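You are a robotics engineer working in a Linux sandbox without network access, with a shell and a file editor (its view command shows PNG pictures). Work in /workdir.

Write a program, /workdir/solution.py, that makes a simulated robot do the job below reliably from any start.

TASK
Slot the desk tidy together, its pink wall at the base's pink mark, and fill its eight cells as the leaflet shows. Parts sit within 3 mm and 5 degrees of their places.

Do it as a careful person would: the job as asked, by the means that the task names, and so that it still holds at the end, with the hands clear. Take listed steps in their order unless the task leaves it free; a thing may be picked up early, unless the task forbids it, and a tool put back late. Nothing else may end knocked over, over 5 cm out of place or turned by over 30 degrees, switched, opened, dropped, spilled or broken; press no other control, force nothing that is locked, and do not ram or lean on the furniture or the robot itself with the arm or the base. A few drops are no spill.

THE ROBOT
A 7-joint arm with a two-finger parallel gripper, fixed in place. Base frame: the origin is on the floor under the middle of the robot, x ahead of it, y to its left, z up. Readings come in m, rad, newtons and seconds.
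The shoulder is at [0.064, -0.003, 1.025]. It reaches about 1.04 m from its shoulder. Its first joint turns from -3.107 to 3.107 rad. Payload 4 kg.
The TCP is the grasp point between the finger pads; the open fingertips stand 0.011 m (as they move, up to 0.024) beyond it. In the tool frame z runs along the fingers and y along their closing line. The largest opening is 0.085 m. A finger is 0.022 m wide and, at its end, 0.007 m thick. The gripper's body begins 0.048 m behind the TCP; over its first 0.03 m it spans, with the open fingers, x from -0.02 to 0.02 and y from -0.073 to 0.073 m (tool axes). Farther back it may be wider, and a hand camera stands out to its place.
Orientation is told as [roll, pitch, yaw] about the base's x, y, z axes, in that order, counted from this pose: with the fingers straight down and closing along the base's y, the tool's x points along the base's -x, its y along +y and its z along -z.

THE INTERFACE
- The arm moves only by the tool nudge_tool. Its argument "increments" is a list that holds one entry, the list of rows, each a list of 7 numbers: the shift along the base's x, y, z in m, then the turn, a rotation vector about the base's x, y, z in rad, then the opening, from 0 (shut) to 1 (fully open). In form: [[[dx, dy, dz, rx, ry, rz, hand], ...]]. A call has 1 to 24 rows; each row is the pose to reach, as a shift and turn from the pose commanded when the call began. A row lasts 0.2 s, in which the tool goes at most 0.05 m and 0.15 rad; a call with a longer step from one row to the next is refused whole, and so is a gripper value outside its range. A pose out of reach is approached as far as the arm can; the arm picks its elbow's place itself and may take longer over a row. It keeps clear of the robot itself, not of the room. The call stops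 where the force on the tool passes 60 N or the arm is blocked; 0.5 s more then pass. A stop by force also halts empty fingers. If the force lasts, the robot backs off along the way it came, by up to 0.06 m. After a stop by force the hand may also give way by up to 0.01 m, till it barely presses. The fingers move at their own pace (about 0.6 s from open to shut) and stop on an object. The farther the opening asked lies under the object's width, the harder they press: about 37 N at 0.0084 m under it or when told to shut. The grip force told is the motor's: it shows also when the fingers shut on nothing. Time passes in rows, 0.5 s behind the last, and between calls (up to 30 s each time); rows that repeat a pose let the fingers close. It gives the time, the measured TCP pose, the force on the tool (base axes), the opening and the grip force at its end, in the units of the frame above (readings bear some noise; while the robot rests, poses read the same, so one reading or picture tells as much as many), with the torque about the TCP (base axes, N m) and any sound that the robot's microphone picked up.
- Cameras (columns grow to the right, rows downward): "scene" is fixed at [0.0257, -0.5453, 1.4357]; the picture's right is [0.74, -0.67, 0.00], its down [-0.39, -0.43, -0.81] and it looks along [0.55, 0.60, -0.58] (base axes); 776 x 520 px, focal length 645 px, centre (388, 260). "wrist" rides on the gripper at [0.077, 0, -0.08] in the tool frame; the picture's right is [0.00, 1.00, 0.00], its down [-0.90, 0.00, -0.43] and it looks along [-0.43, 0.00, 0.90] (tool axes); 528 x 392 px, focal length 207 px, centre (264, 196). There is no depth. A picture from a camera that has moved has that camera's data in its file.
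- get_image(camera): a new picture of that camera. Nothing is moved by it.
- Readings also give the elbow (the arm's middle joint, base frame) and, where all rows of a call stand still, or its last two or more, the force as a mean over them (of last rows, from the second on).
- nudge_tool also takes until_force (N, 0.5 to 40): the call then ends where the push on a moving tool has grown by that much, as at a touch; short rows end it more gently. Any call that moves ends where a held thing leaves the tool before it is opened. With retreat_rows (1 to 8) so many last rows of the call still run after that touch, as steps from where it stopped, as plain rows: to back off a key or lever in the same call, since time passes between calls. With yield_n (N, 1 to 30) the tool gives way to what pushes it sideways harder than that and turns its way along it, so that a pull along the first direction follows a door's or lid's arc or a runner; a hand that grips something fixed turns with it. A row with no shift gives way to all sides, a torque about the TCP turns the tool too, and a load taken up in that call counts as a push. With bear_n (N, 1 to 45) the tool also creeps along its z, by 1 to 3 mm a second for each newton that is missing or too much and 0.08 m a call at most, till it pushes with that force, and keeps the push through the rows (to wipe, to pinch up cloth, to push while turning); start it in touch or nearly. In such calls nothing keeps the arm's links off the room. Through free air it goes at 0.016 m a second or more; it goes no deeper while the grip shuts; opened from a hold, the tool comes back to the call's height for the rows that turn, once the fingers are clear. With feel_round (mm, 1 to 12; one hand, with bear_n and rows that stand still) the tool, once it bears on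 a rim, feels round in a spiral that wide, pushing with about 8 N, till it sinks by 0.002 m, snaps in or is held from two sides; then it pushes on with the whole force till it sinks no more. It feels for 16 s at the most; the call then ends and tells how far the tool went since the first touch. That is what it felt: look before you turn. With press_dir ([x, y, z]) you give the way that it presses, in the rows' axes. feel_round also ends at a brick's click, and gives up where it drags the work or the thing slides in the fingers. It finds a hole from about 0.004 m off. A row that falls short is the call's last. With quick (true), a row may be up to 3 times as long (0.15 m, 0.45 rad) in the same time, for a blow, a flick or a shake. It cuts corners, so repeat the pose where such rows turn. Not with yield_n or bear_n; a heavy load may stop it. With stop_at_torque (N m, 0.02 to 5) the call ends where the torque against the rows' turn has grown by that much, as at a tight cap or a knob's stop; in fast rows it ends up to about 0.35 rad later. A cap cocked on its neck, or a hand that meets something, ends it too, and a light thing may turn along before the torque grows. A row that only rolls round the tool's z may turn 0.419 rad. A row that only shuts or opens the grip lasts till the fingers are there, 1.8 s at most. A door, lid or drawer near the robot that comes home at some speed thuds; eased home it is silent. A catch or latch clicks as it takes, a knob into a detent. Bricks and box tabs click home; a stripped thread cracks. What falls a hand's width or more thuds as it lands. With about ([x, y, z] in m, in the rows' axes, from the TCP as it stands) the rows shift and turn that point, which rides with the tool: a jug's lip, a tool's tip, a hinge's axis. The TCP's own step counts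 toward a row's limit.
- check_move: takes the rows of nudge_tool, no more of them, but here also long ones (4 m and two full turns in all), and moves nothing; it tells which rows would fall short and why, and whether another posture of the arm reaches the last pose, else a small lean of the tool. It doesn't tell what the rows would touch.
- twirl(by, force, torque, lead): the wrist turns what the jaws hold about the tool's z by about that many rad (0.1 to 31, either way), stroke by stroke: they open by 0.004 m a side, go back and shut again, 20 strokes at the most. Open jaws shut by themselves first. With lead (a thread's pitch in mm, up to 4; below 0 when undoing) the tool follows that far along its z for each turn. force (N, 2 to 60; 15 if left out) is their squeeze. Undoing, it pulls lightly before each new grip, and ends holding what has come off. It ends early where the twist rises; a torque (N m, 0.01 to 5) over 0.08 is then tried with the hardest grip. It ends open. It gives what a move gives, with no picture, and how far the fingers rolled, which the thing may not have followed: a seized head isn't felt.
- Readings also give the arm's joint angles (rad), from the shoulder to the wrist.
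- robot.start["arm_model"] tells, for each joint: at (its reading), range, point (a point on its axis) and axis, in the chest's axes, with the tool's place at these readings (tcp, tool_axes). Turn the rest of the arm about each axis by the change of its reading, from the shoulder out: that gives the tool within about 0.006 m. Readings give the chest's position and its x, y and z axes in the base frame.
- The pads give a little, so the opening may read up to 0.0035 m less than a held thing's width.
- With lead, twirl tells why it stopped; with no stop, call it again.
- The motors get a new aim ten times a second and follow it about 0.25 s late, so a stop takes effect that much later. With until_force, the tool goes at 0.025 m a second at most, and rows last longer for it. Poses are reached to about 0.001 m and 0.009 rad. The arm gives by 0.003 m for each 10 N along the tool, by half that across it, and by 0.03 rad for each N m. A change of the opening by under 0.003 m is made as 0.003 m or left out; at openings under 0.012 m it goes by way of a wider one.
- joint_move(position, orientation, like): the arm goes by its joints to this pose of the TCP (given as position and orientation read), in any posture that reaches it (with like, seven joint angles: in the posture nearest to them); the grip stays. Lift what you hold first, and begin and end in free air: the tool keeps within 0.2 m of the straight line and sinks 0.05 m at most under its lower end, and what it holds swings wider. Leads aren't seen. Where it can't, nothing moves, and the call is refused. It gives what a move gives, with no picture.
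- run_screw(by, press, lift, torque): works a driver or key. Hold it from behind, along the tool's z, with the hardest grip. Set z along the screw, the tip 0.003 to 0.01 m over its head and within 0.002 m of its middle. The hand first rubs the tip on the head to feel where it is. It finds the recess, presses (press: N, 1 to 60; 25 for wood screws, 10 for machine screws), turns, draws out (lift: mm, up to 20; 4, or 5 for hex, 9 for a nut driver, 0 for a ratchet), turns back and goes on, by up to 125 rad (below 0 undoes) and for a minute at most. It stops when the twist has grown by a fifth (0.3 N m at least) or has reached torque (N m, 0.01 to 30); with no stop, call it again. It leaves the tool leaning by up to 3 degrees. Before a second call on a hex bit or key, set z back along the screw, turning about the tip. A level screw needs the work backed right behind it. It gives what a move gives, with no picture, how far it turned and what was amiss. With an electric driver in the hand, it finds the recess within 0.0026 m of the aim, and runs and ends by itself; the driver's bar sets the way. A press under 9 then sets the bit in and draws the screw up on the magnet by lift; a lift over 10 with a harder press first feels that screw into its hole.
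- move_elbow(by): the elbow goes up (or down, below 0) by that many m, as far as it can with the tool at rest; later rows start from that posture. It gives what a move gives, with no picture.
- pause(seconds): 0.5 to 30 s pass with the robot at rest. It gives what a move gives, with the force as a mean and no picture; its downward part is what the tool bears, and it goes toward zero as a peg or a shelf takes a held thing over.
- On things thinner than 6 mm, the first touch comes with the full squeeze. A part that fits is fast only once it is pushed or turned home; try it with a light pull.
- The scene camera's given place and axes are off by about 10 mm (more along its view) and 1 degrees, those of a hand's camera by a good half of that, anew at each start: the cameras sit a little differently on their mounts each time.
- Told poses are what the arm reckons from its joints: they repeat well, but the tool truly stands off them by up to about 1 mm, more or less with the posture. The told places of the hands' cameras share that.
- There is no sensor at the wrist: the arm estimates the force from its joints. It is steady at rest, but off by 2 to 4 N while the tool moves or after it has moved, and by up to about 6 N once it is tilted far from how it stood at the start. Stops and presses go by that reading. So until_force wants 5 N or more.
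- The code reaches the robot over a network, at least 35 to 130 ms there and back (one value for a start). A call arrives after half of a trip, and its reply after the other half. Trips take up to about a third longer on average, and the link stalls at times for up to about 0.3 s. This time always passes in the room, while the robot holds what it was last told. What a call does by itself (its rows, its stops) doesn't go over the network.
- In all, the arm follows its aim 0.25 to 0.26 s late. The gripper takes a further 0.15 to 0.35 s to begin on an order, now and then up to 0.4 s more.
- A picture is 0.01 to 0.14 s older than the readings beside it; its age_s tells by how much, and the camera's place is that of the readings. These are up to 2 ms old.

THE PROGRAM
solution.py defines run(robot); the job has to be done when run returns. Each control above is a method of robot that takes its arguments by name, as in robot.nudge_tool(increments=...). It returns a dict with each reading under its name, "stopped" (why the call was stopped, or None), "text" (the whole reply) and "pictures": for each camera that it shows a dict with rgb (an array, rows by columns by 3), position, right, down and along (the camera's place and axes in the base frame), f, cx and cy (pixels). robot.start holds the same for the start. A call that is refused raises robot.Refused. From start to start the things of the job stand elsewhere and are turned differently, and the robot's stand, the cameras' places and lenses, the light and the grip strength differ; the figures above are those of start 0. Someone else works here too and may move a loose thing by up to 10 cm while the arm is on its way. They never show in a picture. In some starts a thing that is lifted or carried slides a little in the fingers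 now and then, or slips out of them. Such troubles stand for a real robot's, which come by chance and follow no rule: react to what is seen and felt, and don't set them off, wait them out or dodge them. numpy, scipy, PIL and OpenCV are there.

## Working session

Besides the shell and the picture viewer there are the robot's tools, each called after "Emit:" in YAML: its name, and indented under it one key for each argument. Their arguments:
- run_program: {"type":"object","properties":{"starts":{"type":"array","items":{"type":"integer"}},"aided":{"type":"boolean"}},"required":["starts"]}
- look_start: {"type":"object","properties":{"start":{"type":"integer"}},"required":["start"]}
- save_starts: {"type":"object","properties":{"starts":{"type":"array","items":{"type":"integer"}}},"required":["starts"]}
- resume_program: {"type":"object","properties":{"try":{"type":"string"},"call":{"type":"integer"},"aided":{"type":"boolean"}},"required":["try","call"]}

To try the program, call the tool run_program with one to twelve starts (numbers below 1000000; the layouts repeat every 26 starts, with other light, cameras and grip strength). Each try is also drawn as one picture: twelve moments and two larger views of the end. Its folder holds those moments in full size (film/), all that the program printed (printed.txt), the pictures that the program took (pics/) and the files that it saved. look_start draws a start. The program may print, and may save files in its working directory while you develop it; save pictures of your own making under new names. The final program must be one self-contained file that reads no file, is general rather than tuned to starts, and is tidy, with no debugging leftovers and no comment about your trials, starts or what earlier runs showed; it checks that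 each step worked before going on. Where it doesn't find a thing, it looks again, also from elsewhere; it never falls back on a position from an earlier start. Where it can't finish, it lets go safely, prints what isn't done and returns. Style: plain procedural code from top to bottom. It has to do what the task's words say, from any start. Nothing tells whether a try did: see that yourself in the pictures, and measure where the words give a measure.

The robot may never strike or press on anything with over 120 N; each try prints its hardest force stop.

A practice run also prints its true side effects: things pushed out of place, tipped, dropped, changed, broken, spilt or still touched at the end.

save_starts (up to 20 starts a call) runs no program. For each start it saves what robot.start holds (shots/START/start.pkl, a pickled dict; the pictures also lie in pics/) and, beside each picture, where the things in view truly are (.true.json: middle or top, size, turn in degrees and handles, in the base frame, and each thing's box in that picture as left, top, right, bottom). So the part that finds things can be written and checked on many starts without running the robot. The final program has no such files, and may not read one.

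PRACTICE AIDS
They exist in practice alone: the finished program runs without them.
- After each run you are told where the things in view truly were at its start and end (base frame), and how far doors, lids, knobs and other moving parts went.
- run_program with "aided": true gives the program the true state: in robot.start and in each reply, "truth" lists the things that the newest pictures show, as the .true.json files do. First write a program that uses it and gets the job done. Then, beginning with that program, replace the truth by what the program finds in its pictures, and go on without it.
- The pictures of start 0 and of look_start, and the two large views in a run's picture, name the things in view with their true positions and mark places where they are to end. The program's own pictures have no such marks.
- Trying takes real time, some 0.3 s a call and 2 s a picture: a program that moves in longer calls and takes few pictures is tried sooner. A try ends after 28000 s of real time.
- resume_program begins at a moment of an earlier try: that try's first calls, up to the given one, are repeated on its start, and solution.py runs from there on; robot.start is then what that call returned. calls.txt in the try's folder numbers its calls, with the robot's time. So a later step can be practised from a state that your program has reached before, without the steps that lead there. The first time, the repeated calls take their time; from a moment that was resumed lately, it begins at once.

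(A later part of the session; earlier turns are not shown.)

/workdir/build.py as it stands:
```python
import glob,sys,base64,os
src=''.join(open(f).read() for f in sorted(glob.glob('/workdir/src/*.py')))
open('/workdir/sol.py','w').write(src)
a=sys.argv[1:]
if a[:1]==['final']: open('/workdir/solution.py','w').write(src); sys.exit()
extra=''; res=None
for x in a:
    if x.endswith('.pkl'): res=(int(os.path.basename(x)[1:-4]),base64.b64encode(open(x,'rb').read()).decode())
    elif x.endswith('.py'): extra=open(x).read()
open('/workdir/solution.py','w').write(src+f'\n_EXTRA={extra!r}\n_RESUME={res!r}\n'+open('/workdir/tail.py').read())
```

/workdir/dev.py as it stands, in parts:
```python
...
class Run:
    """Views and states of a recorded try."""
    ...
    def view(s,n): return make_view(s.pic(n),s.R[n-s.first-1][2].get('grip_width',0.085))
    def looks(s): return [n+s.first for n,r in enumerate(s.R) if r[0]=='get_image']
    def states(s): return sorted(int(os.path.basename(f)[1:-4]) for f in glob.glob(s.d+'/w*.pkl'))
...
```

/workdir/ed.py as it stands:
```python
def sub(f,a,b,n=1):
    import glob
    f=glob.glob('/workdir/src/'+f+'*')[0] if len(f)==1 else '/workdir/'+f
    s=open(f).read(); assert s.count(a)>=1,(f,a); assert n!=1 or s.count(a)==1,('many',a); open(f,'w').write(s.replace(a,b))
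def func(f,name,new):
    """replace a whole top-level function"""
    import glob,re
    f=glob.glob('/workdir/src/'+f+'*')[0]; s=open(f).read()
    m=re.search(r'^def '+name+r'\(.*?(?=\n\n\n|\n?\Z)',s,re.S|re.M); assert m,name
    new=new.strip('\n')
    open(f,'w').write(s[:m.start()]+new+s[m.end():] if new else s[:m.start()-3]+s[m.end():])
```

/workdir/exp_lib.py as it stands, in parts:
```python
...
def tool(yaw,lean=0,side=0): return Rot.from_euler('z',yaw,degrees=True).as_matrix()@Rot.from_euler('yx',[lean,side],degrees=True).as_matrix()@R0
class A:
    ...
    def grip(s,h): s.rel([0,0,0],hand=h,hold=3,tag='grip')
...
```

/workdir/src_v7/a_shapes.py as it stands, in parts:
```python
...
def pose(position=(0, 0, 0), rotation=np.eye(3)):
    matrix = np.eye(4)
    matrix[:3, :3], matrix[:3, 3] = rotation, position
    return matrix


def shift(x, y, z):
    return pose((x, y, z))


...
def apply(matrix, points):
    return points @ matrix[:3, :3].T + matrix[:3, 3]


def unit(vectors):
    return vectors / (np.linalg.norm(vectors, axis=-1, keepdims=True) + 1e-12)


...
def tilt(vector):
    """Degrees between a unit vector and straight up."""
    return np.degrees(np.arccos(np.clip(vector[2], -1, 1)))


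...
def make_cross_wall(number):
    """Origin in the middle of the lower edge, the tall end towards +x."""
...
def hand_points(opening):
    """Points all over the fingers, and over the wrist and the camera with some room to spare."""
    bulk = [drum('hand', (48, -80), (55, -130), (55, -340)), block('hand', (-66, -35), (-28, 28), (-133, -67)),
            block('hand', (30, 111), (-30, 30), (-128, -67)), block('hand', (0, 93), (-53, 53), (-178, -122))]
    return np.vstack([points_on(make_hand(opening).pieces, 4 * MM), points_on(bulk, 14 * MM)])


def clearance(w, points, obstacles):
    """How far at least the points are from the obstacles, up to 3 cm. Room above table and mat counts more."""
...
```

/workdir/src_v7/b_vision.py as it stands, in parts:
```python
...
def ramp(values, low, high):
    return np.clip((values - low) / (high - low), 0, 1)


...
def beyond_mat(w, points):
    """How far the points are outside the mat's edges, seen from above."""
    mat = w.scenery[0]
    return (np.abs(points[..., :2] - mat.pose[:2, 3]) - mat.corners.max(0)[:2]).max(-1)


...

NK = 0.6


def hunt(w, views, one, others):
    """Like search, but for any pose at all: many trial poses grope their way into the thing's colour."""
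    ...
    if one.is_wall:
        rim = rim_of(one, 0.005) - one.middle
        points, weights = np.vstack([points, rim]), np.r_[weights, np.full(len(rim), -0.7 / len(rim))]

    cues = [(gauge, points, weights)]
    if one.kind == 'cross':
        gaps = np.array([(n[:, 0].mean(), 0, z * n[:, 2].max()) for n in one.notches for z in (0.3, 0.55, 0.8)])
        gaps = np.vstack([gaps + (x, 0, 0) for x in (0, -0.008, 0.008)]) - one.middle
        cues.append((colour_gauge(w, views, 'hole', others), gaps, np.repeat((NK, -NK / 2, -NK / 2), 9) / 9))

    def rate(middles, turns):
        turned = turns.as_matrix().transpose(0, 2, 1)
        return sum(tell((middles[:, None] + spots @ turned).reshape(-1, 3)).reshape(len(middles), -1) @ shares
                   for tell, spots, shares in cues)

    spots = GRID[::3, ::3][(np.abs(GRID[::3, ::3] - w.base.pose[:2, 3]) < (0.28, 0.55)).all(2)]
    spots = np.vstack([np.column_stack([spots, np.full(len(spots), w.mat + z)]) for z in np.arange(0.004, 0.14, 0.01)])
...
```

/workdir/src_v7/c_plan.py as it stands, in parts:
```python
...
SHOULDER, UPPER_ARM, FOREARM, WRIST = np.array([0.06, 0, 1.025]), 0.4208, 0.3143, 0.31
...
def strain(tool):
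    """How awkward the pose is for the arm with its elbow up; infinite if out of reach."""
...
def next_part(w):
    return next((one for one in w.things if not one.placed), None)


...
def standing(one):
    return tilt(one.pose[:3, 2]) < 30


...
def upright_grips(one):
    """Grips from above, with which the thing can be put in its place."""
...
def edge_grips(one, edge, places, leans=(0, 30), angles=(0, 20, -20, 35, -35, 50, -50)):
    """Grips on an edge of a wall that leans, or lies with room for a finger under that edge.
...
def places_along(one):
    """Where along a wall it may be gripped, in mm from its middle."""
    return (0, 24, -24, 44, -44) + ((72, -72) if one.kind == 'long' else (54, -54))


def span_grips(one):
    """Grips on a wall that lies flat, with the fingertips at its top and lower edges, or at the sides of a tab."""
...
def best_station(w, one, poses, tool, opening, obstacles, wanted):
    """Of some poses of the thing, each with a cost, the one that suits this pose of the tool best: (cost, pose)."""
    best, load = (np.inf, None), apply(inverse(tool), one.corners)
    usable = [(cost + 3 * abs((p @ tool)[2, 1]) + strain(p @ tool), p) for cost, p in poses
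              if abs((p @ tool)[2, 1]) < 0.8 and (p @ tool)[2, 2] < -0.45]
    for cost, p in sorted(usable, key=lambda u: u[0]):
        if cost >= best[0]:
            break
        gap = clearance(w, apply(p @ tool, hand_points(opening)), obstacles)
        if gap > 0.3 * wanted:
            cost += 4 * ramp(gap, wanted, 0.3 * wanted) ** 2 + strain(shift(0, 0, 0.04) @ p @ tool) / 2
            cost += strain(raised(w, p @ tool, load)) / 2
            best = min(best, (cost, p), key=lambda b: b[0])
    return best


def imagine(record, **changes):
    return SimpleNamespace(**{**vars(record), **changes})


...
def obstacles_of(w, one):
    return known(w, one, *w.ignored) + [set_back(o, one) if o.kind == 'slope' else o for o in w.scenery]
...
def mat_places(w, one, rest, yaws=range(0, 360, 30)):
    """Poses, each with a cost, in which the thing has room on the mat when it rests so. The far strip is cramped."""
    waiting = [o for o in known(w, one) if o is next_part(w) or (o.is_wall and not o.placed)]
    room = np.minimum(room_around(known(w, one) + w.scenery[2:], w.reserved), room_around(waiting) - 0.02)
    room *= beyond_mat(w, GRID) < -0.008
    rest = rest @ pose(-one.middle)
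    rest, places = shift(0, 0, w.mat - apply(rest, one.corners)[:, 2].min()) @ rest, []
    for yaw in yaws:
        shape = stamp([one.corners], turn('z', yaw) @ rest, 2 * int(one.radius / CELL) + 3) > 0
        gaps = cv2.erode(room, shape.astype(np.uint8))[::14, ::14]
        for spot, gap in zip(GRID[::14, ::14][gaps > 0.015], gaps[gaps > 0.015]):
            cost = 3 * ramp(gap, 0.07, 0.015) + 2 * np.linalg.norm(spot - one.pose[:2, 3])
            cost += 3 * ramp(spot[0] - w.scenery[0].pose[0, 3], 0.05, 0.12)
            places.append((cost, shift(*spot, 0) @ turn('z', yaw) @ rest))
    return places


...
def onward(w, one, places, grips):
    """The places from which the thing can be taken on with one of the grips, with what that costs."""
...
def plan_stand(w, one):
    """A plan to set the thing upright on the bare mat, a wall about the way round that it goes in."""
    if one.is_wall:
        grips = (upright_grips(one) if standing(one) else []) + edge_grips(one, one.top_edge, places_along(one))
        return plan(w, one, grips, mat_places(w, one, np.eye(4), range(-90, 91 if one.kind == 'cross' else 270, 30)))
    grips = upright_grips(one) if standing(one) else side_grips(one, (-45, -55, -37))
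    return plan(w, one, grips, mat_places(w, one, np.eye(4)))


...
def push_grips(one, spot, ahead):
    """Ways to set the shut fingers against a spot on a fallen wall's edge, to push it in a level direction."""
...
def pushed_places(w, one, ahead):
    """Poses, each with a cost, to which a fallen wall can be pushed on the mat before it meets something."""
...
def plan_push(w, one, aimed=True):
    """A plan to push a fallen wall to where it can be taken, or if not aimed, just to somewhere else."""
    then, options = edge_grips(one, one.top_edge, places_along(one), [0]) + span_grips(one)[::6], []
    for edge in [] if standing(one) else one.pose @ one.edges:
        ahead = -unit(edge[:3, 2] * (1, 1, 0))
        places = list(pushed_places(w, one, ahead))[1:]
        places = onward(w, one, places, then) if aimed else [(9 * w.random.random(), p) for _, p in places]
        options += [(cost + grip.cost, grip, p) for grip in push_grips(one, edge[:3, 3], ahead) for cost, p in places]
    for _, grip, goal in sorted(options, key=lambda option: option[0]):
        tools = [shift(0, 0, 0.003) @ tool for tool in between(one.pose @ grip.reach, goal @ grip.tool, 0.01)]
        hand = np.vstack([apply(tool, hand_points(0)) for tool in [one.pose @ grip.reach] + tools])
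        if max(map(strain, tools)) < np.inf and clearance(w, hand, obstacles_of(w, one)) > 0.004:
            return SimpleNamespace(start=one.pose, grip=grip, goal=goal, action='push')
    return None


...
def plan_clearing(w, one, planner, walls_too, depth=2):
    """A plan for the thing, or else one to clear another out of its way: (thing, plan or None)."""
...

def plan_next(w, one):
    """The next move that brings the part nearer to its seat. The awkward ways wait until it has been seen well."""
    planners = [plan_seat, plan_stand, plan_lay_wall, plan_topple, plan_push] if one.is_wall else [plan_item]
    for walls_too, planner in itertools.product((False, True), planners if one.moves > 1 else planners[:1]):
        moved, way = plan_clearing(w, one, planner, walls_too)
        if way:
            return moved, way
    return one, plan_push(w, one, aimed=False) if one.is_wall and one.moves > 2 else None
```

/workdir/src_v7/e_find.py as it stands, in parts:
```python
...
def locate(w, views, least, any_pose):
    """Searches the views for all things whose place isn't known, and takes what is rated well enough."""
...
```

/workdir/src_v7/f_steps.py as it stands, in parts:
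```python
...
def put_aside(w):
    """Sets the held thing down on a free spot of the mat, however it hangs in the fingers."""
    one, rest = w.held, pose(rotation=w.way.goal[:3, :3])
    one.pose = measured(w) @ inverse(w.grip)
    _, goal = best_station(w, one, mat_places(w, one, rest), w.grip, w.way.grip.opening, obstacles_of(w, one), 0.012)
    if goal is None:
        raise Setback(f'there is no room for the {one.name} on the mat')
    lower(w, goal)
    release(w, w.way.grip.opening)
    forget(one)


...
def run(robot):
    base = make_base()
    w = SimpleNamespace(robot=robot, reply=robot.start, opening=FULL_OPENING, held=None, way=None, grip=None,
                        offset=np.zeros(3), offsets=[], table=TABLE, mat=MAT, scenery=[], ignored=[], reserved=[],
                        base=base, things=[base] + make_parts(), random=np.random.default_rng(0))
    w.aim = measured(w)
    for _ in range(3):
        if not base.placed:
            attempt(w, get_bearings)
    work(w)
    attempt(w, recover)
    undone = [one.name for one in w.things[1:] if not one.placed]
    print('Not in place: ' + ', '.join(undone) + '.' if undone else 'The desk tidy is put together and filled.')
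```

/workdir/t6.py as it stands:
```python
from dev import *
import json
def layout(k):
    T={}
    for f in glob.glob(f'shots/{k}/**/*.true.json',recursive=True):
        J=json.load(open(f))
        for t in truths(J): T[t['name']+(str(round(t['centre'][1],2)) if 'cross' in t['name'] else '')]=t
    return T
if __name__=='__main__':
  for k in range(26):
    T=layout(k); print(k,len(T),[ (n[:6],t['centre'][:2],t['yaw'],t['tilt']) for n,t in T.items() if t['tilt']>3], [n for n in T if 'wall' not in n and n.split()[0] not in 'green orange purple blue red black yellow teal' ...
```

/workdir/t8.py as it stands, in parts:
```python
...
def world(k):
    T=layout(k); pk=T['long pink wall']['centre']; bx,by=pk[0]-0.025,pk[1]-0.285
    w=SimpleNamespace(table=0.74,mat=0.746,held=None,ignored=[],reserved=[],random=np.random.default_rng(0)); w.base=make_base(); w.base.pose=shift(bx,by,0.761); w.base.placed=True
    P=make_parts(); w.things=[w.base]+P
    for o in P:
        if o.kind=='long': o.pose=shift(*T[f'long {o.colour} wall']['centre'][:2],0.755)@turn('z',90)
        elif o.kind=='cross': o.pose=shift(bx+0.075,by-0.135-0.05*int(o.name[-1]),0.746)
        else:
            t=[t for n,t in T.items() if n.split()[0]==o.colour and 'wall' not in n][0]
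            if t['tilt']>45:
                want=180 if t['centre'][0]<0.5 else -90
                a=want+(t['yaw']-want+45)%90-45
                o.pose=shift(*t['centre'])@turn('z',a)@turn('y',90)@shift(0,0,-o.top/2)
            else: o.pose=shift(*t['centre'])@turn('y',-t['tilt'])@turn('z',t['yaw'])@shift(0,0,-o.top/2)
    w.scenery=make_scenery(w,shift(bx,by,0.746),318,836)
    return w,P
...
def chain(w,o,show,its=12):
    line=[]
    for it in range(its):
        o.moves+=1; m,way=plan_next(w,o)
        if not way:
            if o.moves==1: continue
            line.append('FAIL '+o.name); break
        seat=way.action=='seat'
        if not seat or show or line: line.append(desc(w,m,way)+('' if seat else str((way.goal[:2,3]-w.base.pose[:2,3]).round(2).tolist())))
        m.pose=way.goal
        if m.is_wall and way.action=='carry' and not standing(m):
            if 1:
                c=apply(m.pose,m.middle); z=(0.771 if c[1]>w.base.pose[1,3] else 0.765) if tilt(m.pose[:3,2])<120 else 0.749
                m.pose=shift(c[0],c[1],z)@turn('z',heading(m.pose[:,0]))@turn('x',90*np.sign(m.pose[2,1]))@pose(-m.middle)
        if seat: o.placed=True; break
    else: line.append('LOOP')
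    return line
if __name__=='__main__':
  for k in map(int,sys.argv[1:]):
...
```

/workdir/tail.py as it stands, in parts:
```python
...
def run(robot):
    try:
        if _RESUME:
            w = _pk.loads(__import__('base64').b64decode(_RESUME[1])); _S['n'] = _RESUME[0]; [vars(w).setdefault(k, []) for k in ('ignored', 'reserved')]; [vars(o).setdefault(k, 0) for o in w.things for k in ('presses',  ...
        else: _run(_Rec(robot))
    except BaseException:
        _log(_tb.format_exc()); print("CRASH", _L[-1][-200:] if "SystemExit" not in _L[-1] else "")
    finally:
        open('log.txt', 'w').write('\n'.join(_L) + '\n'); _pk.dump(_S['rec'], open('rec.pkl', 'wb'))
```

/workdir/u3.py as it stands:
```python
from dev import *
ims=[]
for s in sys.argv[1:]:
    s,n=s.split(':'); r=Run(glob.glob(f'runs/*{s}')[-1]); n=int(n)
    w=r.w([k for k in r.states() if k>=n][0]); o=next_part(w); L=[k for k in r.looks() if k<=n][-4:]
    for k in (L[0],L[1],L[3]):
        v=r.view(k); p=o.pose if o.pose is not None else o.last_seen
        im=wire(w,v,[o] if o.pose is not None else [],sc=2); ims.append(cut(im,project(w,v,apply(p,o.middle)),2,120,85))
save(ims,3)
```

```bash
cd /workdir && awk '$1>=664' runs/040_start419/log.txt | grep -v "drive True\|tidy \|loose\|refind" | head -90 | cut -c1-170; echo ------; awk '/ADVANCE cross wall 5/{f=1} f' runs/040_start415/log.txt | grep -v "drive True\|tidy \|refind" | head -50 | cut -c1-200
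```

```text
 664   STOP stopped in row 5: the held thing left the tool; the commanded pose is now the measured one
 664   SETBACK the cross wall 5 slipped out of the fingers
 664 RECOVER
 667 == ADVANCE cross wall 5 t 1223.0 cpu 119
 667  SURVEY cross wall 5
 677    search cross wall 5 [0.7, 0.46, 0.01, 0.01, 0.0, 0.0, 0.0, 0.0]
 677   located cross wall 5 [552.4 610.6 779.8] 
 677  misfit cross wall 5 146.3 [ 35.5 437.4 -15.1   0.2   0.   -4.1] 
 677 == ADVANCE cross wall 5 t 1239.9 cpu 121
 677  pick cross wall 5 at [552.4 610.7 746.3] grip [-13.6   0.   56. ] lean 44 spin -2 open 0.026 ('carry', [570.0, 610.0, 746.0], 0) handtilt 44
 684  grip True 0.006 35.0
 686  held 0.78 [-0.5  0.   0.  -0.   0.   0. ] 
 689   STOP stopped in row 22: the force on the tool changed by as much as was asked; the commanded pose now lies on the row's line, as far along as the tool got
 689  drive False touch 7 miss [-0.   0.2  8. ] [ 0.2  0.3 -0.1] F [-0.1 -1.7  1.5] w 0.006
 690 == ADVANCE cross wall 5 t 1268.7 cpu 122
 690  pick cross wall 5 at [570.  610.  746.4] grip [-13.6   0.   56. ] lean 44 spin 0 open 0.026 ('carry', [570.0, 610.0, 746.0], 0) handtilt 44
 697  grip True 0.006 34.6
 699  held 0.78 [ 0.3 -0.  -0.   0.   0.  -0. ] 
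 702   STOP stopped in row 22: the force on the tool changed by as much as was asked; the commanded pose now lies on the row's line, as far along as the tool got
 702  drive False touch 7 miss [ 0.3 -0.1  7.5] [-0.1  0.1 -0.2] F [-0.6 -3.4  1.5] w 0.006
 703 == ADVANCE cross wall 5 t 1293.1 cpu 122
 703  pick cross wall 5 at [570.  610.  746.4] grip [-13.6   0.   56. ] lean 44 spin 0 open 0.026 ('carry', [570.0, 610.0, 746.0], 0) handtilt 44
 710  grip True 0.006 35.0
 712  held 0.72 [-0.5  0.  -0.  -0.  -0.   0. ] 
 715   STOP stopped in row 22: the force on the tool changed by as much as was asked; the commanded pose now lies on the row's line, as far along as the tool got
 715  drive False touch 7 miss [0.4 0.2 8. ] [0.3 0.1 0.1] F [-0.3 -2.   1.3] w 0.006
 716 == ADVANCE cross wall 5 t 1318.0 cpu 123
 716  pick cross wall 5 at [570.  610.  746.4] grip [-13.6   0.   56. ] lean 44 spin 0 open 0.026 ('carry', [570.0, 610.0, 746.0], 0) handtilt 44
 723  grip True 0.006 35.2
 724   STOP stopped in row 7: the held thing left the tool; the commanded pose is now the measured one
 724   SETBACK the cross wall 5 slipped out of the fingers
 724 RECOVER
 727 == ADVANCE cross wall 5 t 1333.7 cpu 125
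 727  SURVEY cross wall 5
 737    search cross wall 5 [0.74, 0.74, 0.39, 0.39, 0.01, 0.0, 0.0, 0.0]
 737   located cross wall 5 [569.5 611.4 779.7] 
 737  misfit cross wall 5 146.93 [ 52.9 437.5 -15.3   0.2   0.   -1.2] 
 737 == ADVANCE cross wall 5 t 1350.8 cpu 127
 737  pick cross wall 5 at [569.5 611.5 746.2] grip [-13.6   0.   56. ] lean 44 spin 0 open 0.026 ('carry', [570.0, 610.0, 746.0], 0) handtilt 44
 744  grip True 0.006 35.4
 746  held 0.82 [ 0.2 -0.  -0.  -0.   0.  -0. ] 
 749   STOP stopped in row 22: the force on the tool changed by as much as was asked; the commanded pose now lies on the row's line, as far along as the tool got
 749  drive False touch 7 miss [ 0.  -0.   8.3] [ 0.   0.  -0.1] F [-1.5 -0.3  1.6] w 0.006
 750 == ADVANCE cross wall 5 t 1380.1 cpu 128
 750  pick cross wall 5 at [570.  610.  746.4] grip [-13.6   0.   56. ] lean 44 spin 0 open 0.026 ('carry', [570.0, 610.0, 746.0], 0) handtilt 44
 757  grip True 0.006 34.4
 758   STOP stopped in row 5: the held thing left the tool; the commanded pose is now the measured one
 758   SETBACK the cross wall 5 slipped out of the fingers
 758 RECOVER
 761 == ADVANCE cross wall 5 t 1395.1 cpu 129
 761  SURVEY cross wall 5
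 771    search cross wall 5 [0.36, 0.31, 0.27, 0.27, 0.23, 0.22, 0.22, 0.21]
 771    hunt cross wall 5 [0.77, 0.77, 0.77, 0.77]
 771   located cross wall 5 [543.1 572.5 750. ] 
 771  misfit cross wall 5 133.78 [ 25.7 399.6 -44.9  89.8  -0.2  -0.2] 
 771 == ADVANCE cross wall 5 t 1411.9 cpu 135
 771  pick cross wall 5 at [542.2 606.  749.9] grip [63.7 25.6 33.3] lean 90 spin 2 open 0 ('push', [522.0, 605.0, 750.0], 90) handtilt 20
 779 == ADVANCE cross wall 5 t 1432.1 cpu 138
 779  SURVEY cross wall 5
 789    search cross wall 5 [0.76, 0.37, 0.29, 0.0, 0.0, 0.0, 0.0, 0.0]
 789   located cross wall 5 [522.6 572.2 750. ] 
 789  misfit cross wall 5 133.65 [  4.5 400.  -44.9  89.9  -0.6  -0.6] 
 789 == ADVANCE cross wall 5 t 1448.8 cpu 141
 789  pick cross wall 5 at [522.  605.7 750. ] grip [-44.   19.6  20.7] lean 90 spin -6 open 0.06 ('carry', [605.0, 485.0, 784.0], 106) handtilt 0
 797  grip True 0.0432 35.9
 798  LETGO cross wall 5 9 22
 801  grip True 0.0 27.7
 801  SETBACK the cross wall 5 slipped out of the fingers
 801 RECOVER
 804 == ADVANCE cross wall 5 t 1476.3 cpu 144
 804  SURVEY cross wall 5
 814    search cross wall 5 [0.21, 0.18, 0.03, 0.03, 0.01, 0.01, 0.0, 0.0]
 814    hunt cross wall 5 [0.84, 0.83, 0.83, 0.83]
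 814   located cross wall 5 [515.2 565.5 761.3] 
 814  misfit cross wall 5 131.34 [ -2.8 393.5 -33.7  68.8  -0.4  -0.7] 
 814 RECOVER
------
 361 == ADVANCE cross wall 5 t 650.3 cpu 60
 361  misfit cross wall 5 58.42 [  80.7 -154.6  -29.1  -90.1   -0.2    0.6] 
 361  SETBACK there is no room to take the cross wall 5
 361 RECOVER
 364 == ADVANCE cross wall 5 t 656.0 cpu 61
 364  SURVEY cross wall 5
 374    search cross wall 5 [0.74, 0.19, 0.19, 0.18, 0.17, 0.15, 0.13, 0.05]
 374   located cross wall 5 [ 613.8 -143.   765.1] 
 374  misfit cross wall 5 58.61 [  80.5 -155.4  -29.   -90.    -0.4    0.1] 
 374 == ADVANCE cross wall 5 t 672.3 cpu 64
 374  pick cross wall 5 at [ 613.9 -176.5  765.1] grip [ -0.  -17.8  26. ] lean 90 spin 7 open 0.071 ('carry', [586.0, 373.0, 783.0], 106) handtilt 0
 377   loose cross wall 5 0.78 [ 0.   0.3 -0.2  0.   0.   0.1] 
 379   loose cross wall 5 0.79 [-0.1  0.3  0.2  0.1 -0.1  0.1] 
 381  grip True 0.0545 28.4
 382  LETGO cross wall 5 6 35
 385  grip True 0.0 21.4
 385  SETBACK the cross wall 5 slipped out of the fingers
 385 RECOVER
 388 == ADVANCE cross wall 5 t 698.7 cpu 68
 388  SURVEY cross wall 5
 398    search cross wall 5 [0.14, 0.13, 0.03, 0.03, 0.02, 0.01, 0.01, 0.0]
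 398    hunt cross wall 5 [0.79, 0.79, 0.79, 0.79]
 398   located cross wall 5 [626.1 -79.8 758. ] 
 398  misfit cross wall 5 44.19 [  92.9  -92.   -36.1 -101.4   -9.9   12.3] 
 398 == ADVANCE cross wall 5 t 715.8 cpu 74
 398  misfit cross wall 5 44.19 [  92.9  -92.   -36.1 -101.4   -9.9   12.3] 
 398  SETBACK there is no room to take the cross wall 5
 398 RECOVER
 401 == ADVANCE cross wall 5 t 735.3 cpu 82
 401  SURVEY cross wall 5
 411    search cross wall 5 [0.83, 0.04, 0.04, 0.02, 0.02, 0.01, 0.0, 0.0]
 411   located cross wall 5 [626.2 -79.8 758.2] 
 411  misfit cross wall 5 44.15 [  93.1  -91.8  -36.  -100.4   -9.7   12.4] 
 411 == ADVANCE cross wall 5 t 751.6 cpu 83
 411  misfit cross wall 5 44.15 [  93.1  -91.8  -36.  -100.4   -9.7   12.4] 
 411  SETBACK there is no room to take the cross wall 5
 411 RECOVER
 414 == ADVANCE cross wall 5 t 765.9 cpu 90
 414  SURVEY cross wall 5
 424    search cross wall 5 [0.83, 0.02, 0.02, 0.0, 0.0, 0.0]
 424   located cross wall 5 [626.4 -79.8 757.9] 
 424  misfit cross wall 5 44.23 [  93.3  -91.9  -36.3 -101.2   -9.8   12.5] 
 424 == ADVANCE cross wall 5 t 782.3 cpu 92
 424  misfit cross wall 5 44.23 [  93.3  -91.9  -36.3 -101.2   -9.8   12.5] 
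 424  SETBACK there is no room to take the cross wall 5
 424 RECOVER
 427 == ADVANCE cross wall 5 t 796.8 cpu 99
 427  SURVEY cross wall 5
 437    search cross wall 5 [0.8, 0.03, 0.01, 0.01, 0.01, 0.0, 0.0, 0.0]
 437   located cross wall 5 [626.2 -79.6 758.3] 
```

```bash
cd /workdir && python u3.py 040_start415:398
```

```text
(no output)
```

View /workdir/v/m.png

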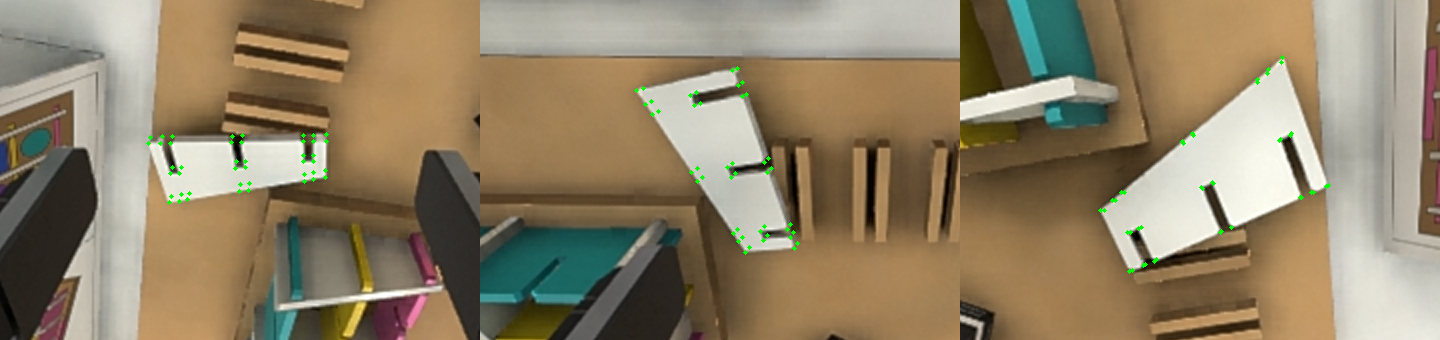

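```bash
cd /workdir && cat > m8.py <<'E'
from t8 import *
def loadw(s):
    s,n=s.split(':'); r=Run(glob.glob(f'runs/*{s}')[-1]); w=r.w([k for k in r.states() if k>=int(n)][0]); w.random=np.random.default_rng(0)
    for o in w.things:
        if o.kind=='cross': o.notches=make_cross_wall(0).notches
    return w
if __name__=='__main__':
  w=loadw(sys.argv[1]); o=next_part(w); o.moves=3
  print(o.pose.round(3))
  for edge in o.pose@o.edges:
    ahead=-unit(edge[:3,2]*(1,1,0)); pl=list(pushed_places(w,o,ahead))
    then=edge_grips(o,o.top_edge,places_along(o),[0])+span_grips(o)[::6]
    on=onward(w,o,pl[1:],then)
    G=push_grips(o,edge[:3,3],ahead)
    print(ahead,edge[:3,3],len(pl),len(on),[round(1000*clearance(w,apply(shift(0,0,0.003)@o.pose@g.reach,hand_points(0)),obstacles_of(w,o))) for g in G])
  ob=obstacles_of(w,o)
  res=[]
  for g in span_grips(o):
    t=o.pose@g.reach
    if t[2,2]<-0.45 and abs(t[2,1])<0.8 and strain(t)<np.inf:
        P=apply(t,hand_points(g.opening)); cl=[(round(1000*clearance(w,P,[q]),1),q.name) for q in ob]; res.append((min(cl),g.tool[:3,3].round(3),g.opening,round(tilt(-t[:3,2]))))
  for r in sorted(res,key=lambda r:-r[0][0])[:8]: print(r)
  print(chain(w,o,False))
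E
python m8.py 040_start415:398
```

```text
[[ 0.97 -0.   -0.24  0.63]
 [ 0.23 -0.21  0.95 -0.11]
 [-0.05 -0.98 -0.2   0.77]
 [ 0.    0.    0.    1.  ]]
[ 0.47 -0.88  0.  ] [ 0.62 -0.06  0.75] 0 0 [0, -2, -1, 0, 0, 3, 4, -2, 3, 6]
[-0.24  0.97 -0.  ] [ 0.63 -0.11  0.76] 1 0 [5, 5, 5, -5, 5, 5, -2, 5, 5, 5]
[ 0.97  0.23 -0.  ] [ 0.57 -0.11  0.76] 0 0 [15, 12, 12, 12, 15, 13, 5, 12, 14, -2]
[-0.97 -0.23  0.  ] [ 0.68 -0.07  0.76] 4 1 [-3, 1, 4, 5, -41, 4, 8, 1, -8, -17]
((np.float64(2.0), 'cross wall 3'), array([-0.  , -0.02,  0.03]), np.float64(0.063), 12)
((np.float64(-0.5), 'cross wall 3'), array([-0.  , -0.02,  0.03]), np.float64(0.071), 12)
((np.float64(-0.9), 'slope'), array([ 0.02, -0.02,  0.03]), np.float64(0.076), 12)
((np.float64(-0.9), 'slope'), array([ 0.02, -0.02,  0.03]), np.float64(0.068), 12)
((np.float64(-2.1), 'slope'), array([ 0.05, -0.  ,  0.03]), np.float64(0.084), 21)
((np.float64(-2.5), 'cross wall 3'), array([-0.04, -0.02,  0.02]), np.float64(0.052), 31)
((np.float64(-2.7), 'cross wall 3'), array([-0.05, -0.02,  0.02]), np.float64(0.058), 31)
((np.float64(-2.8), 'cross wall 3'), array([-0.02, -0.02,  0.02]), np.float64(0.065), 12)
['FAIL cross wall 5']
```

```bash
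cd /workdir && cat > e1.py <<'E'
from ed import *
sub('b',"NK = 0.6\n\n\n","")
sub('b',"np.repeat((NK, -NK / 2, -NK / 2), 9) / 9","np.repeat((0.6, -0.3, -0.3), 9) / 9")
sub('c',"""            cost += 3 * ramp(spot[0] - w.scenery[0].pose[0, 3], 0.05, 0.12)
""","""            cost += 3 * ramp(spot[0] - w.scenery[0].pose[0, 3], 0.05, 0.12)
            cost += 12 * ramp(np.linalg.norm(spot - SHOULDER[:2]), 0.66, 0.8)
""")
sub('c',"""The far strip is cramped.\"\"\"""","""Near by is best.\"\"\"""")
sub('c',"""        grips = (upright_grips(one) if standing(one) else []) + edge_grips(one, one.top_edge, places_along(one))
""","""        grips = edge_grips(one, one.top_edge, places_along(one))
        if standing(one):
            grips = upright_grips(one) + edge_grips(one, one.top_edge, places_along(one), angles=[0])
""")
sub('c',"        if gap > 0.3 * wanted:","        if gap > 0.3 * wanted * w.caution:")
sub('c',"clearance(w, hand, obstacles_of(w, one)) > 0.004:","clearance(w, hand, obstacles_of(w, one)) > 0.004 * w.caution:")
func('c','plan_next','''
def plan_next(w, one):
    """The next move that brings the part nearer to its seat. The awkward ways wait until it has been seen well."""
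    planners = [plan_seat, plan_stand, plan_lay_wall, plan_topple, plan_push] if one.is_wall else [plan_item]
    choices = itertools.product((1, 0.3) if one.moves > 2 else [1], (False, True), planners[:5 if one.moves > 1 else 1])
    for caution, walls_too, planner in choices:
        moved, way = plan_clearing(imagine(w, caution=caution), one, planner, walls_too)
        if way:
            return moved, way
    return one, plan_push(imagine(w, caution=0.3), one, aimed=False) if one.is_wall and one.moves > 2 else None
''')
sub('f',"""    _, goal = best_station(w, one, mat_places(w, one, rest), w.grip, w.way.grip.opening, obstacles_of(w, one), 0.012)
""","""    places = [(cost + 8 * ramp(beyond_mat(w, apply(p, one.middle)), -0.09, -0.03), p)
              for cost, p in mat_places(w, one, rest)]
    _, goal = best_station(w, one, places, w.grip, w.way.grip.opening, obstacles_of(w, one), 0.012)
""")
sub('f','''"""Sets the held thing down on a free spot of the mat, however it hangs in the fingers."""''','''"""Sets the held thing down however it hangs in the fingers, well inside the mat in case it falls over."""''')
sub('f',"""                        base=base, things""","""                        caution=1, base=base, things""")
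sub('t8.py',"held=None,ignored=[]","held=None,caution=1,ignored=[]")
sub('m8.py',"w.random=np.random.default_rng(0)","w.random=np.random.default_rng(0); w.caution=1")
sub('tail.py',"w.random = np.random.default_rng(0);","w.random = np.random.default_rng(0); w.caution = 1; [vars(o).setdefault('notches', make_cross_wall(0).notches) for o in w.things if o.kind == 'cross'];")
E
python e1.py && python m8.py 040_start415:398 | tail -1; python m8.py 040_start419:515 | tail -1;  python m8.py 040_start419:501 | tail -1; grep -n "SURVEY\|located" runs/040_start417/log.txt | tail -12; cat m7.py
```

```text
['X>l>[-0,41,L90 o63 s21/97 c2/15.7][0.05, 0.31]', 'X>s>[21,-1,L14 o38 s104/60 c9/27.7][-0.05, 0.35]', 'X[6,7,L0 o26 s60/-0 c30/-2.5]']
['X>s>[-14,11,L44 o26 s0/-90 c30/21.0][-0.02, -0.25]', 'X[6,7,L0 o26 s-90/2 c30/-2.5]']
['X>s>[-55,18,L14 o38 s-52/-60 c4/10.6][-0.04, -0.25]', 'X[6,7,L0 o26 s-60/2 c30/-2.5]']
535: 592   located cross wall 5 [ 716.9 -375.6  725.9] 
549: 598  SURVEY cross wall 5
554: 608   located cross wall 5 None 
559: 620   located cross wall 5 [797.6 432.8 779.5] 
573: 626  SURVEY cross wall 5
578: 636   located cross wall 5 None 
583: 648   located cross wall 5 [ 713.7 -359.6  783.4] 
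597: 654  SURVEY cross wall 5
602: 664   located cross wall 5 None 
607: 676   located cross wall 5 None 
609: 676  SURVEY cross wall 5
614: 690   located cross wall 5 None 
from dev import *
ims=[]
for s,n,c in (('040_start417',325,(0.715,-0.388,0.746)),('040_start417',368,(0.715,-0.388,0.746)),('040_start417',412,(0.715,-0.388,0.746)),('040_start414',240,(0.448,0.207,0.743))):
    r=Run('runs/'+s); w=r.w([k for k in r.states() if k<n][-1]); o=next_part(w); o.pose=None; o.notches=make_cross_wall(0).notches
    V=[r.view(k) for k in [x for x in r.looks() if x<=n][-4:]]; A=[]
    for sol.NK in (0,0.6,1.2,-1):
        R=hunt(w,V,o,known(w)) if sol.NK>=0 else search(w,V,o,known(w),guesses_by_notches(w,V,o,known(w))); A+=R
        for (q,p) in sorted(R,key=lambda x:-x[0])[:2]:
            o.pose=p; print(n,sol.NK,round(q,2),(apply(p,o.middle)-c)*1000,round(tilt(p[:3,2])),np.round(coverage(w,nearest_views(w,V,o,3),o,known(w,o)),2),overlaps(w,o))
        o.pose=None
    o.pose=best_free(w,o,A)[1]
    for v in V: ims.append(cut(draw(w,v,[o],known(w,o),sc=3),project(w,v,apply(o.pose,o.middle)),3,55,42))
save(ims,4)
```

```bash
cd /workdir && cat > m9.py <<'E'
from m8 import *
for s,n in (('040_start417',325),('040_start417',368),('040_start414',240)):
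    r=Run('runs/'+s); w=loadw(f'{s}:{[k for k in r.states() if k<n][-1]}'); o=next_part(w); o.pose=None; o.last_seen=None
    V=[r.view(k) for k in [x for x in r.looks() if x<=n][-4:]]
    locate(w,V,0.35,True)
    print(s,n,o.name,None if o.pose is None else (apply(o.pose,o.middle),tilt(o.pose[:3,2])), w.base.pose[:2,3])
    if o.pose is not None:
        o.moves=3; t0=time.time(); print(chain(w,o,False),time.time()-t0)
E
python m9.py; cat snap.py r1.py
```

```text
040_start417 325 cross wall 5 (array([ 0.71, -0.36,  0.75]), np.float64(116.07648974524909)) [0.63 0.06]
['blue b>s>[-3,9,L12 o56 s-76/0 c30/30.0][-0.04, -0.26]', 'X>t>[-54,90,L180 o33 s11/90 c5/23.6][-0.14, 0.33]', 'X>l>[-44,46,L90 o60 s83/-7 c9/8.8][0.02, 0.28]', 'X>s>[21,-1,L14 o38 s-14/90 c12/16.1][-0.12, 0.33]', 'X[6,7,L0 o26 s90/0 c19/-2.5]'] 6.5552990436553955
040_start417 368 cross wall 5 (array([ 0.71, -0.36,  0.75]), np.float64(115.95367187973453)) [0.63 0.06]
['X>t>[-54,90,L180 o33 s11/-30 c6/16.7][-0.08, -0.19]', 'X>l>[-44,46,L90 o60 s-37/-7 c9/8.8][0.02, 0.28]', 'X>s>[21,-1,L14 o38 s-14/90 c12/30.0][-0.15, 0.02]', 'X[6,7,L0 o26 s90/0 c27/-2.5]'] 2.3489840030670166
040_start414 240 cross wall 3 (array([0.45, 0.21, 0.74]), np.float64(90.07144666764218)) [0.64 0.17]
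['blue b>s>[0,9,L0 o56 s-4/0 c12/29.7][-0.13, -0.14]', 'X>l>[54,34,L90 o84 s99/97 c2/6.0][0.08, -0.4]', 'X>s>[-45,16,L14 o38 s-76/90 c9/10.2][-0.16, 0.02]', 'X[6,7,L0 o26 s-90/1 c30/-2.5]'] 18.05570936203003
"""snap.py RUNPREFIX: replays aided runs with the code that ran them and stores the inputs of each vision step."""
from dev import *
import io,contextlib
def snap(d):
    r=Run(d); out=[]; S=r.states(); old={}
    ol=old['look']=sol.look
    def lk(w): v=ol(w); v.n=w.robot.n; return v
    sol.look=lk
    def wrap(name):
        f=old[name]=getattr(sol,name)
        def g(w,*a,**k):
            rb,w.robot=w.robot,None; rp,w.reply=w.reply,None
            V=a[0] if isinstance(a[0],list) else [a[0]]
            if hasattr(V[-1],'n'): out.append(dict(d=d,kind=name,n=rb.n,views=[v.n for v in V],blob=pickle.dumps((w,a[1:])),T=truths(r.R[rb.n][2].get('truth',[]))))
            w.robot,w.reply=rb,rp
            return f(w,*a,**k)
        setattr(sol,name,g)
    for n in ('refit_held','refit_loose','refit_tidy','inspect','locate'): wrap(n)
    w=r.w(S[0]); w.robot=Replay(r,S[0])
    try:
        with contextlib.redirect_stdout(io.StringIO()): sol.work(w)
    except Halt as e: print(e)
    for k,f in old.items(): setattr(sol,k,f)
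    print(d,len(out),w.robot.n,len(r.R)); pickle.dump(out,open(d+'/snaps.pkl','wb'))
RUNS={}
def snaps(prefixes,kind):
    for d in sorted(sum([glob.glob(f'runs/{p}*') for p in prefixes],[])):
        if not os.path.exists(d+'/snaps.pkl'): continue
        r=Run(d)
        for s in pickle.load(open(d+'/snaps.pkl','rb')):
            if s['kind']==kind:
                w,a=pickle.loads(s['blob']); s=SimpleNamespace(**s); s.w,s.a=w,a; s.get=lambda s=s,r=r:[r.view(n) for n in s.views]; s.tag=d[5:8]+'/'+d.split('start')[1]+':'+str(s.n); yield s
def terr(one,T):
    c=apply(one.pose,one.middle)
    T=[t for t in T if (('cross' in t['name']) if one.kind == 'cross' else one.colour in t['name'].split()[:2] and ('wall' in t['name']) == (one.kind == 'long'))]
    if not T: return np.full(4,np.nan)
    t=min(T,key=lambda t:np.linalg.norm(c-t['centre'])); return np.r_[(c-t['centre'])*1000,tilt(one.pose[:3,2])-t['tilt']]
if __name__=='__main__':
    for d in sorted(sum([glob.glob(f'runs/{p}*') for p in sys.argv[1:]],[])): snap(d)
"""regression on snapshots: python r1.py kind"""
from snap import *
kind=sys.argv[1]; pre=sys.argv[2:] or ['022']
rows={}
t0=time.time()
for s in snaps(pre,kind):
    w=s.w; V=s.get()
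    if kind=='refit_held':
        one=w.held
        if one.is_wall: continue
        g=w.grip; r=refit_held(w,V[0]); e=terr(one,s.T); d=untwist(g@inverse(w.grip))
        if np.abs(e[:2]).max()>1.6 or abs(e[2])>2.2 or abs(e[3])>1.6 or r<0.3: print(s.tag,one.name,round(r,2),e,np.r_[d[:3]*1000,np.degrees(d[3:])])
    elif kind=='refit_loose':
        one=s.a[0]; p=one.pose; r=refit_loose(w,V,one); e=terr(one,s.T)
        if np.abs(e[:2]).max()>2 or abs(e[2])>2.5 or abs(e[3])>2 or r<0.35: print(s.tag,one.name,round(r,2),e)
    elif kind=='inspect':
        one=s.a[0]; r=best_fit(w, V, one, known(w, one), [one.pose], slack_of(3, 3, 3, 3, 3, 3), (8, 5, 3, 2)); e=terr(one,s.T)
        if np.abs(e[:2]).max()>1.6 or abs(e[2])>2.2 or abs(e[3])>1.6 or r<0.35: print(s.tag,one.name,round(r,2),e,round(misfit(w,one)[0],2))
    elif kind=='refit_tidy':
        p=w.base.pose; r=refit_tidy(w,V); e=np.r_[untwist(inverse(p)@w.base.pose)[:3]*1000,np.degrees(untwist(inverse(p)@w.base.pose)[5])]; one=w.base
        if np.abs(e).max()>1.5 or r<0.5: print(s.tag,round(r,2),e)
    rows.setdefault(one.name if one.kind!='cross' else 'cross',[]).append(np.r_[r,e])
for k,v in rows.items():
    v=np.array(v); print(f'{k:14s}',len(v),'rating',np.percentile(v[:,0],[0,50]),'mean',np.nanmedian(v[:,1:],0),'rms',np.sqrt(np.nanmean(np.clip(v[:,1:],-5,5)**2,0)))
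print(time.time()-t0)
```

```bash
cd /workdir && (python t8.py 1 2 3 4 5 6 7 8 9 10 11 12 > o1.txt & python t8.py 13 14 15 16 18 19 20 21 22 23 24 25 0 > o2.txt; wait); cat o1.txt o2.txt | cut -c1-260; python build.py x_drop.py
```

```text
1 7 [5, 4, 6] yellow>s>[12,17,L55 o56 s9/180 c10/21.1][-0.12, 0.27] yellow[-3,-5,L12 o56 s35/50 c30/2.3]
2 7 [5, 4, 6] 
3 7 [5, 4, 6] 
4 17 [5, 4, 6] yellow>l>[10,25,L90 o56 s1/0 c20/20.4][-0.07, 0.37] yellow>s>[8,19,L55 o56 s0/180 c9/15.3][-0.08, 0.37] yellow[-3,-5,L12 o56 s55/50 c30/2.3] teal s>l>[10,29,L90 o53 s-1/90 c15/15.9][-0.08, 0.41] teal s>s>[12,20,L55 o53 s90/-90 c13/22.8][-0.1, 0.
5 9 [4, 4, 6] green >l>[10,62,L105 o56 s3/-120 c8/14.1][-0.11, -0.4] green >s>[8,54,L55 o56 s-120/-180 c9/30.0][-0.1, -0.38] green [0,25,L0 o56 s-45/10 c30/5.4]
6 7 [5, 4, 6] orange>l>[-10,17,L75 o56 s167/-120 c14/11.7][0.0, -0.26] orange>s>[8,14,L55 o56 s60/-90 c9/17.6][-0.05, -0.36] orange[0,9,L0 o56 s-0/90 c30/4.6]
7 14 [5, 4, 6] blue b>l>[-10,47,L90 o56 s-73/-90 c20/20.4][-0.09, -0.29] blue b>s>[7,26,L45 o56 s90/120 c8/18.5][-0.09, -0.28] blue b[0,-1,L0 o56 s-60/90 c30/8.6] red po>l>[10,28,L105 o56 s-7/-90 c14/14.1][-0.06, -0.32] red po>s>[8,19,L55 o56 s-90/-150 c9/15.3
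8 11 [5, 4, 6] red po>l>[10,28,L105 o56 s-4/60 c14/14.1][-0.05, -0.22] red po>s>[8,19,L55 o56 s60/-150 c9/15.3][-0.09, -0.22] red po[3,-8,L12 o56 s-5/130 c30/2.9]
9 9 [5, 4, 6] orange>s>[8,29,L55 o56 s-32/180 c9/30.0][-0.12, 0.31] orange[0,9,L0 o56 s90/90 c30/4.6] teal s>s>[12,20,L55 o53 s-1/180 c12/30.0][-0.12, 0.2] teal s[0,-1,L0 o53 s40/40 c30/3.4]
10 6 [5, 4, 6] 
11 6 [5, 4, 6] 
12 11 [5, 4, 6] orange>l>[10,35,L90 o56 s-13/-90 c19/20.4][-0.04, -0.4] orange>s>[8,29,L55 o56 s-90/90 c9/13.1][-0.07, -0.37] orange[0,9,L0 o56 s0/90 c30/4.6] blue b>l>[10,33,L90 o56 s11/30 c20/20.4][-0.06, -0.32] blue b>s>[8,27,L55 o56 s30/-180 c9/20.6][-0.07
13 6 [5, 4, 6] purple>s>[8,29,L55 o56 s-2/180 c9/15.6][-0.13, 0.28] purple[0,9,L0 o56 s45/55 c30/4.6]
14 8 [5, 4, 6] orange>l>[10,35,L90 o56 s-32/60 c20/20.4][0.01, -0.3] orange>s>[7,28,L45 o56 s60/-180 c8/12.2][-0.04, -0.35] orange[0,9,L0 o56 s-0/90 c30/4.6]
15 8 [5, 4, 6] green >l>[10,75,L105 o56 s-1/-90 c14/14.1][-0.04, -0.34] green >s>[8,54,L55 o56 s-90/90 c9/14.1][-0.04, -0.31] green [0,25,L0 o56 s-15/10 c30/5.4]
16 6 [5, 4, 6] 
18 9 [5, 4, 6] purple>l>[10,35,L90 o56 s1/0 c20/20.4][-0.03, 0.39] purple>s>[8,29,L55 o56 s0/180 c9/30.0][-0.08, 0.36] purple[0,9,L0 o56 s50/55 c30/4.6]
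19 6 [5, 4, 6] yellow>s>[8,19,L55 o56 s0/180 c9/15.3][-0.12, 0.33] yellow[-3,-5,L12 o56 s40/50 c30/2.3]
20 5 [4, 4, 6] 
21 9 [5, 4, 6] green >l>[14,63,L105 o56 s3/90 c24/8.4][-0.12, -0.04] green >s>[7,53,L45 o56 s90/-150 c8/24.0][-0.12, -0.18] green [0,25,L0 o56 s-15/10 c30/5.4]
22 6 [5, 4, 6] 
23 9 [5, 4, 6] orange>s>[0,9,L0 o56 s6/60 c22/30.0][-0.12, 0.25] pink w[0,-5,L15 o26 s90/90 c6/18.3] blue b>l>[10,33,L90 o56 s-22/90 c10/20.4][-0.09, 0.38] blue b>s>[8,27,L55 o56 s90/180 c9/30.0][-0.12, 0.36] blue b[0,-1,L0 o56 s90/90 c30/8.6]
24 7 [5, 4, 6] 
25 11 [5, 4, 6] teal s>l>[10,31,L105 o53 s-1/120 c8/9.7][-0.13, 0.39] teal s>s>[12,20,L55 o53 s120/-90 c13/22.8][-0.13, 0.38] teal s[0,-1,L0 o53 s50/-40 c30/3.4]
0 9 [5, 4, 6] orange>s>[-3,9,L12 o56 s50/30 c22/30.0][-0.12, 0.23] pink w[0,-5,L15 o26 s90/90 c6/18.3] yellow[0,-4,L30 o26 s90/90 c6/23.5] teal w[-24,5,L50 o26 s90/90 c22/10.0] X[6,7,L0 o26 s0/0 c19/-2.5] X[6,7,L0 o26 s0/0 c19/-2.5] X[6,7,L0 o26 s0/0 c19/-2.5]
```

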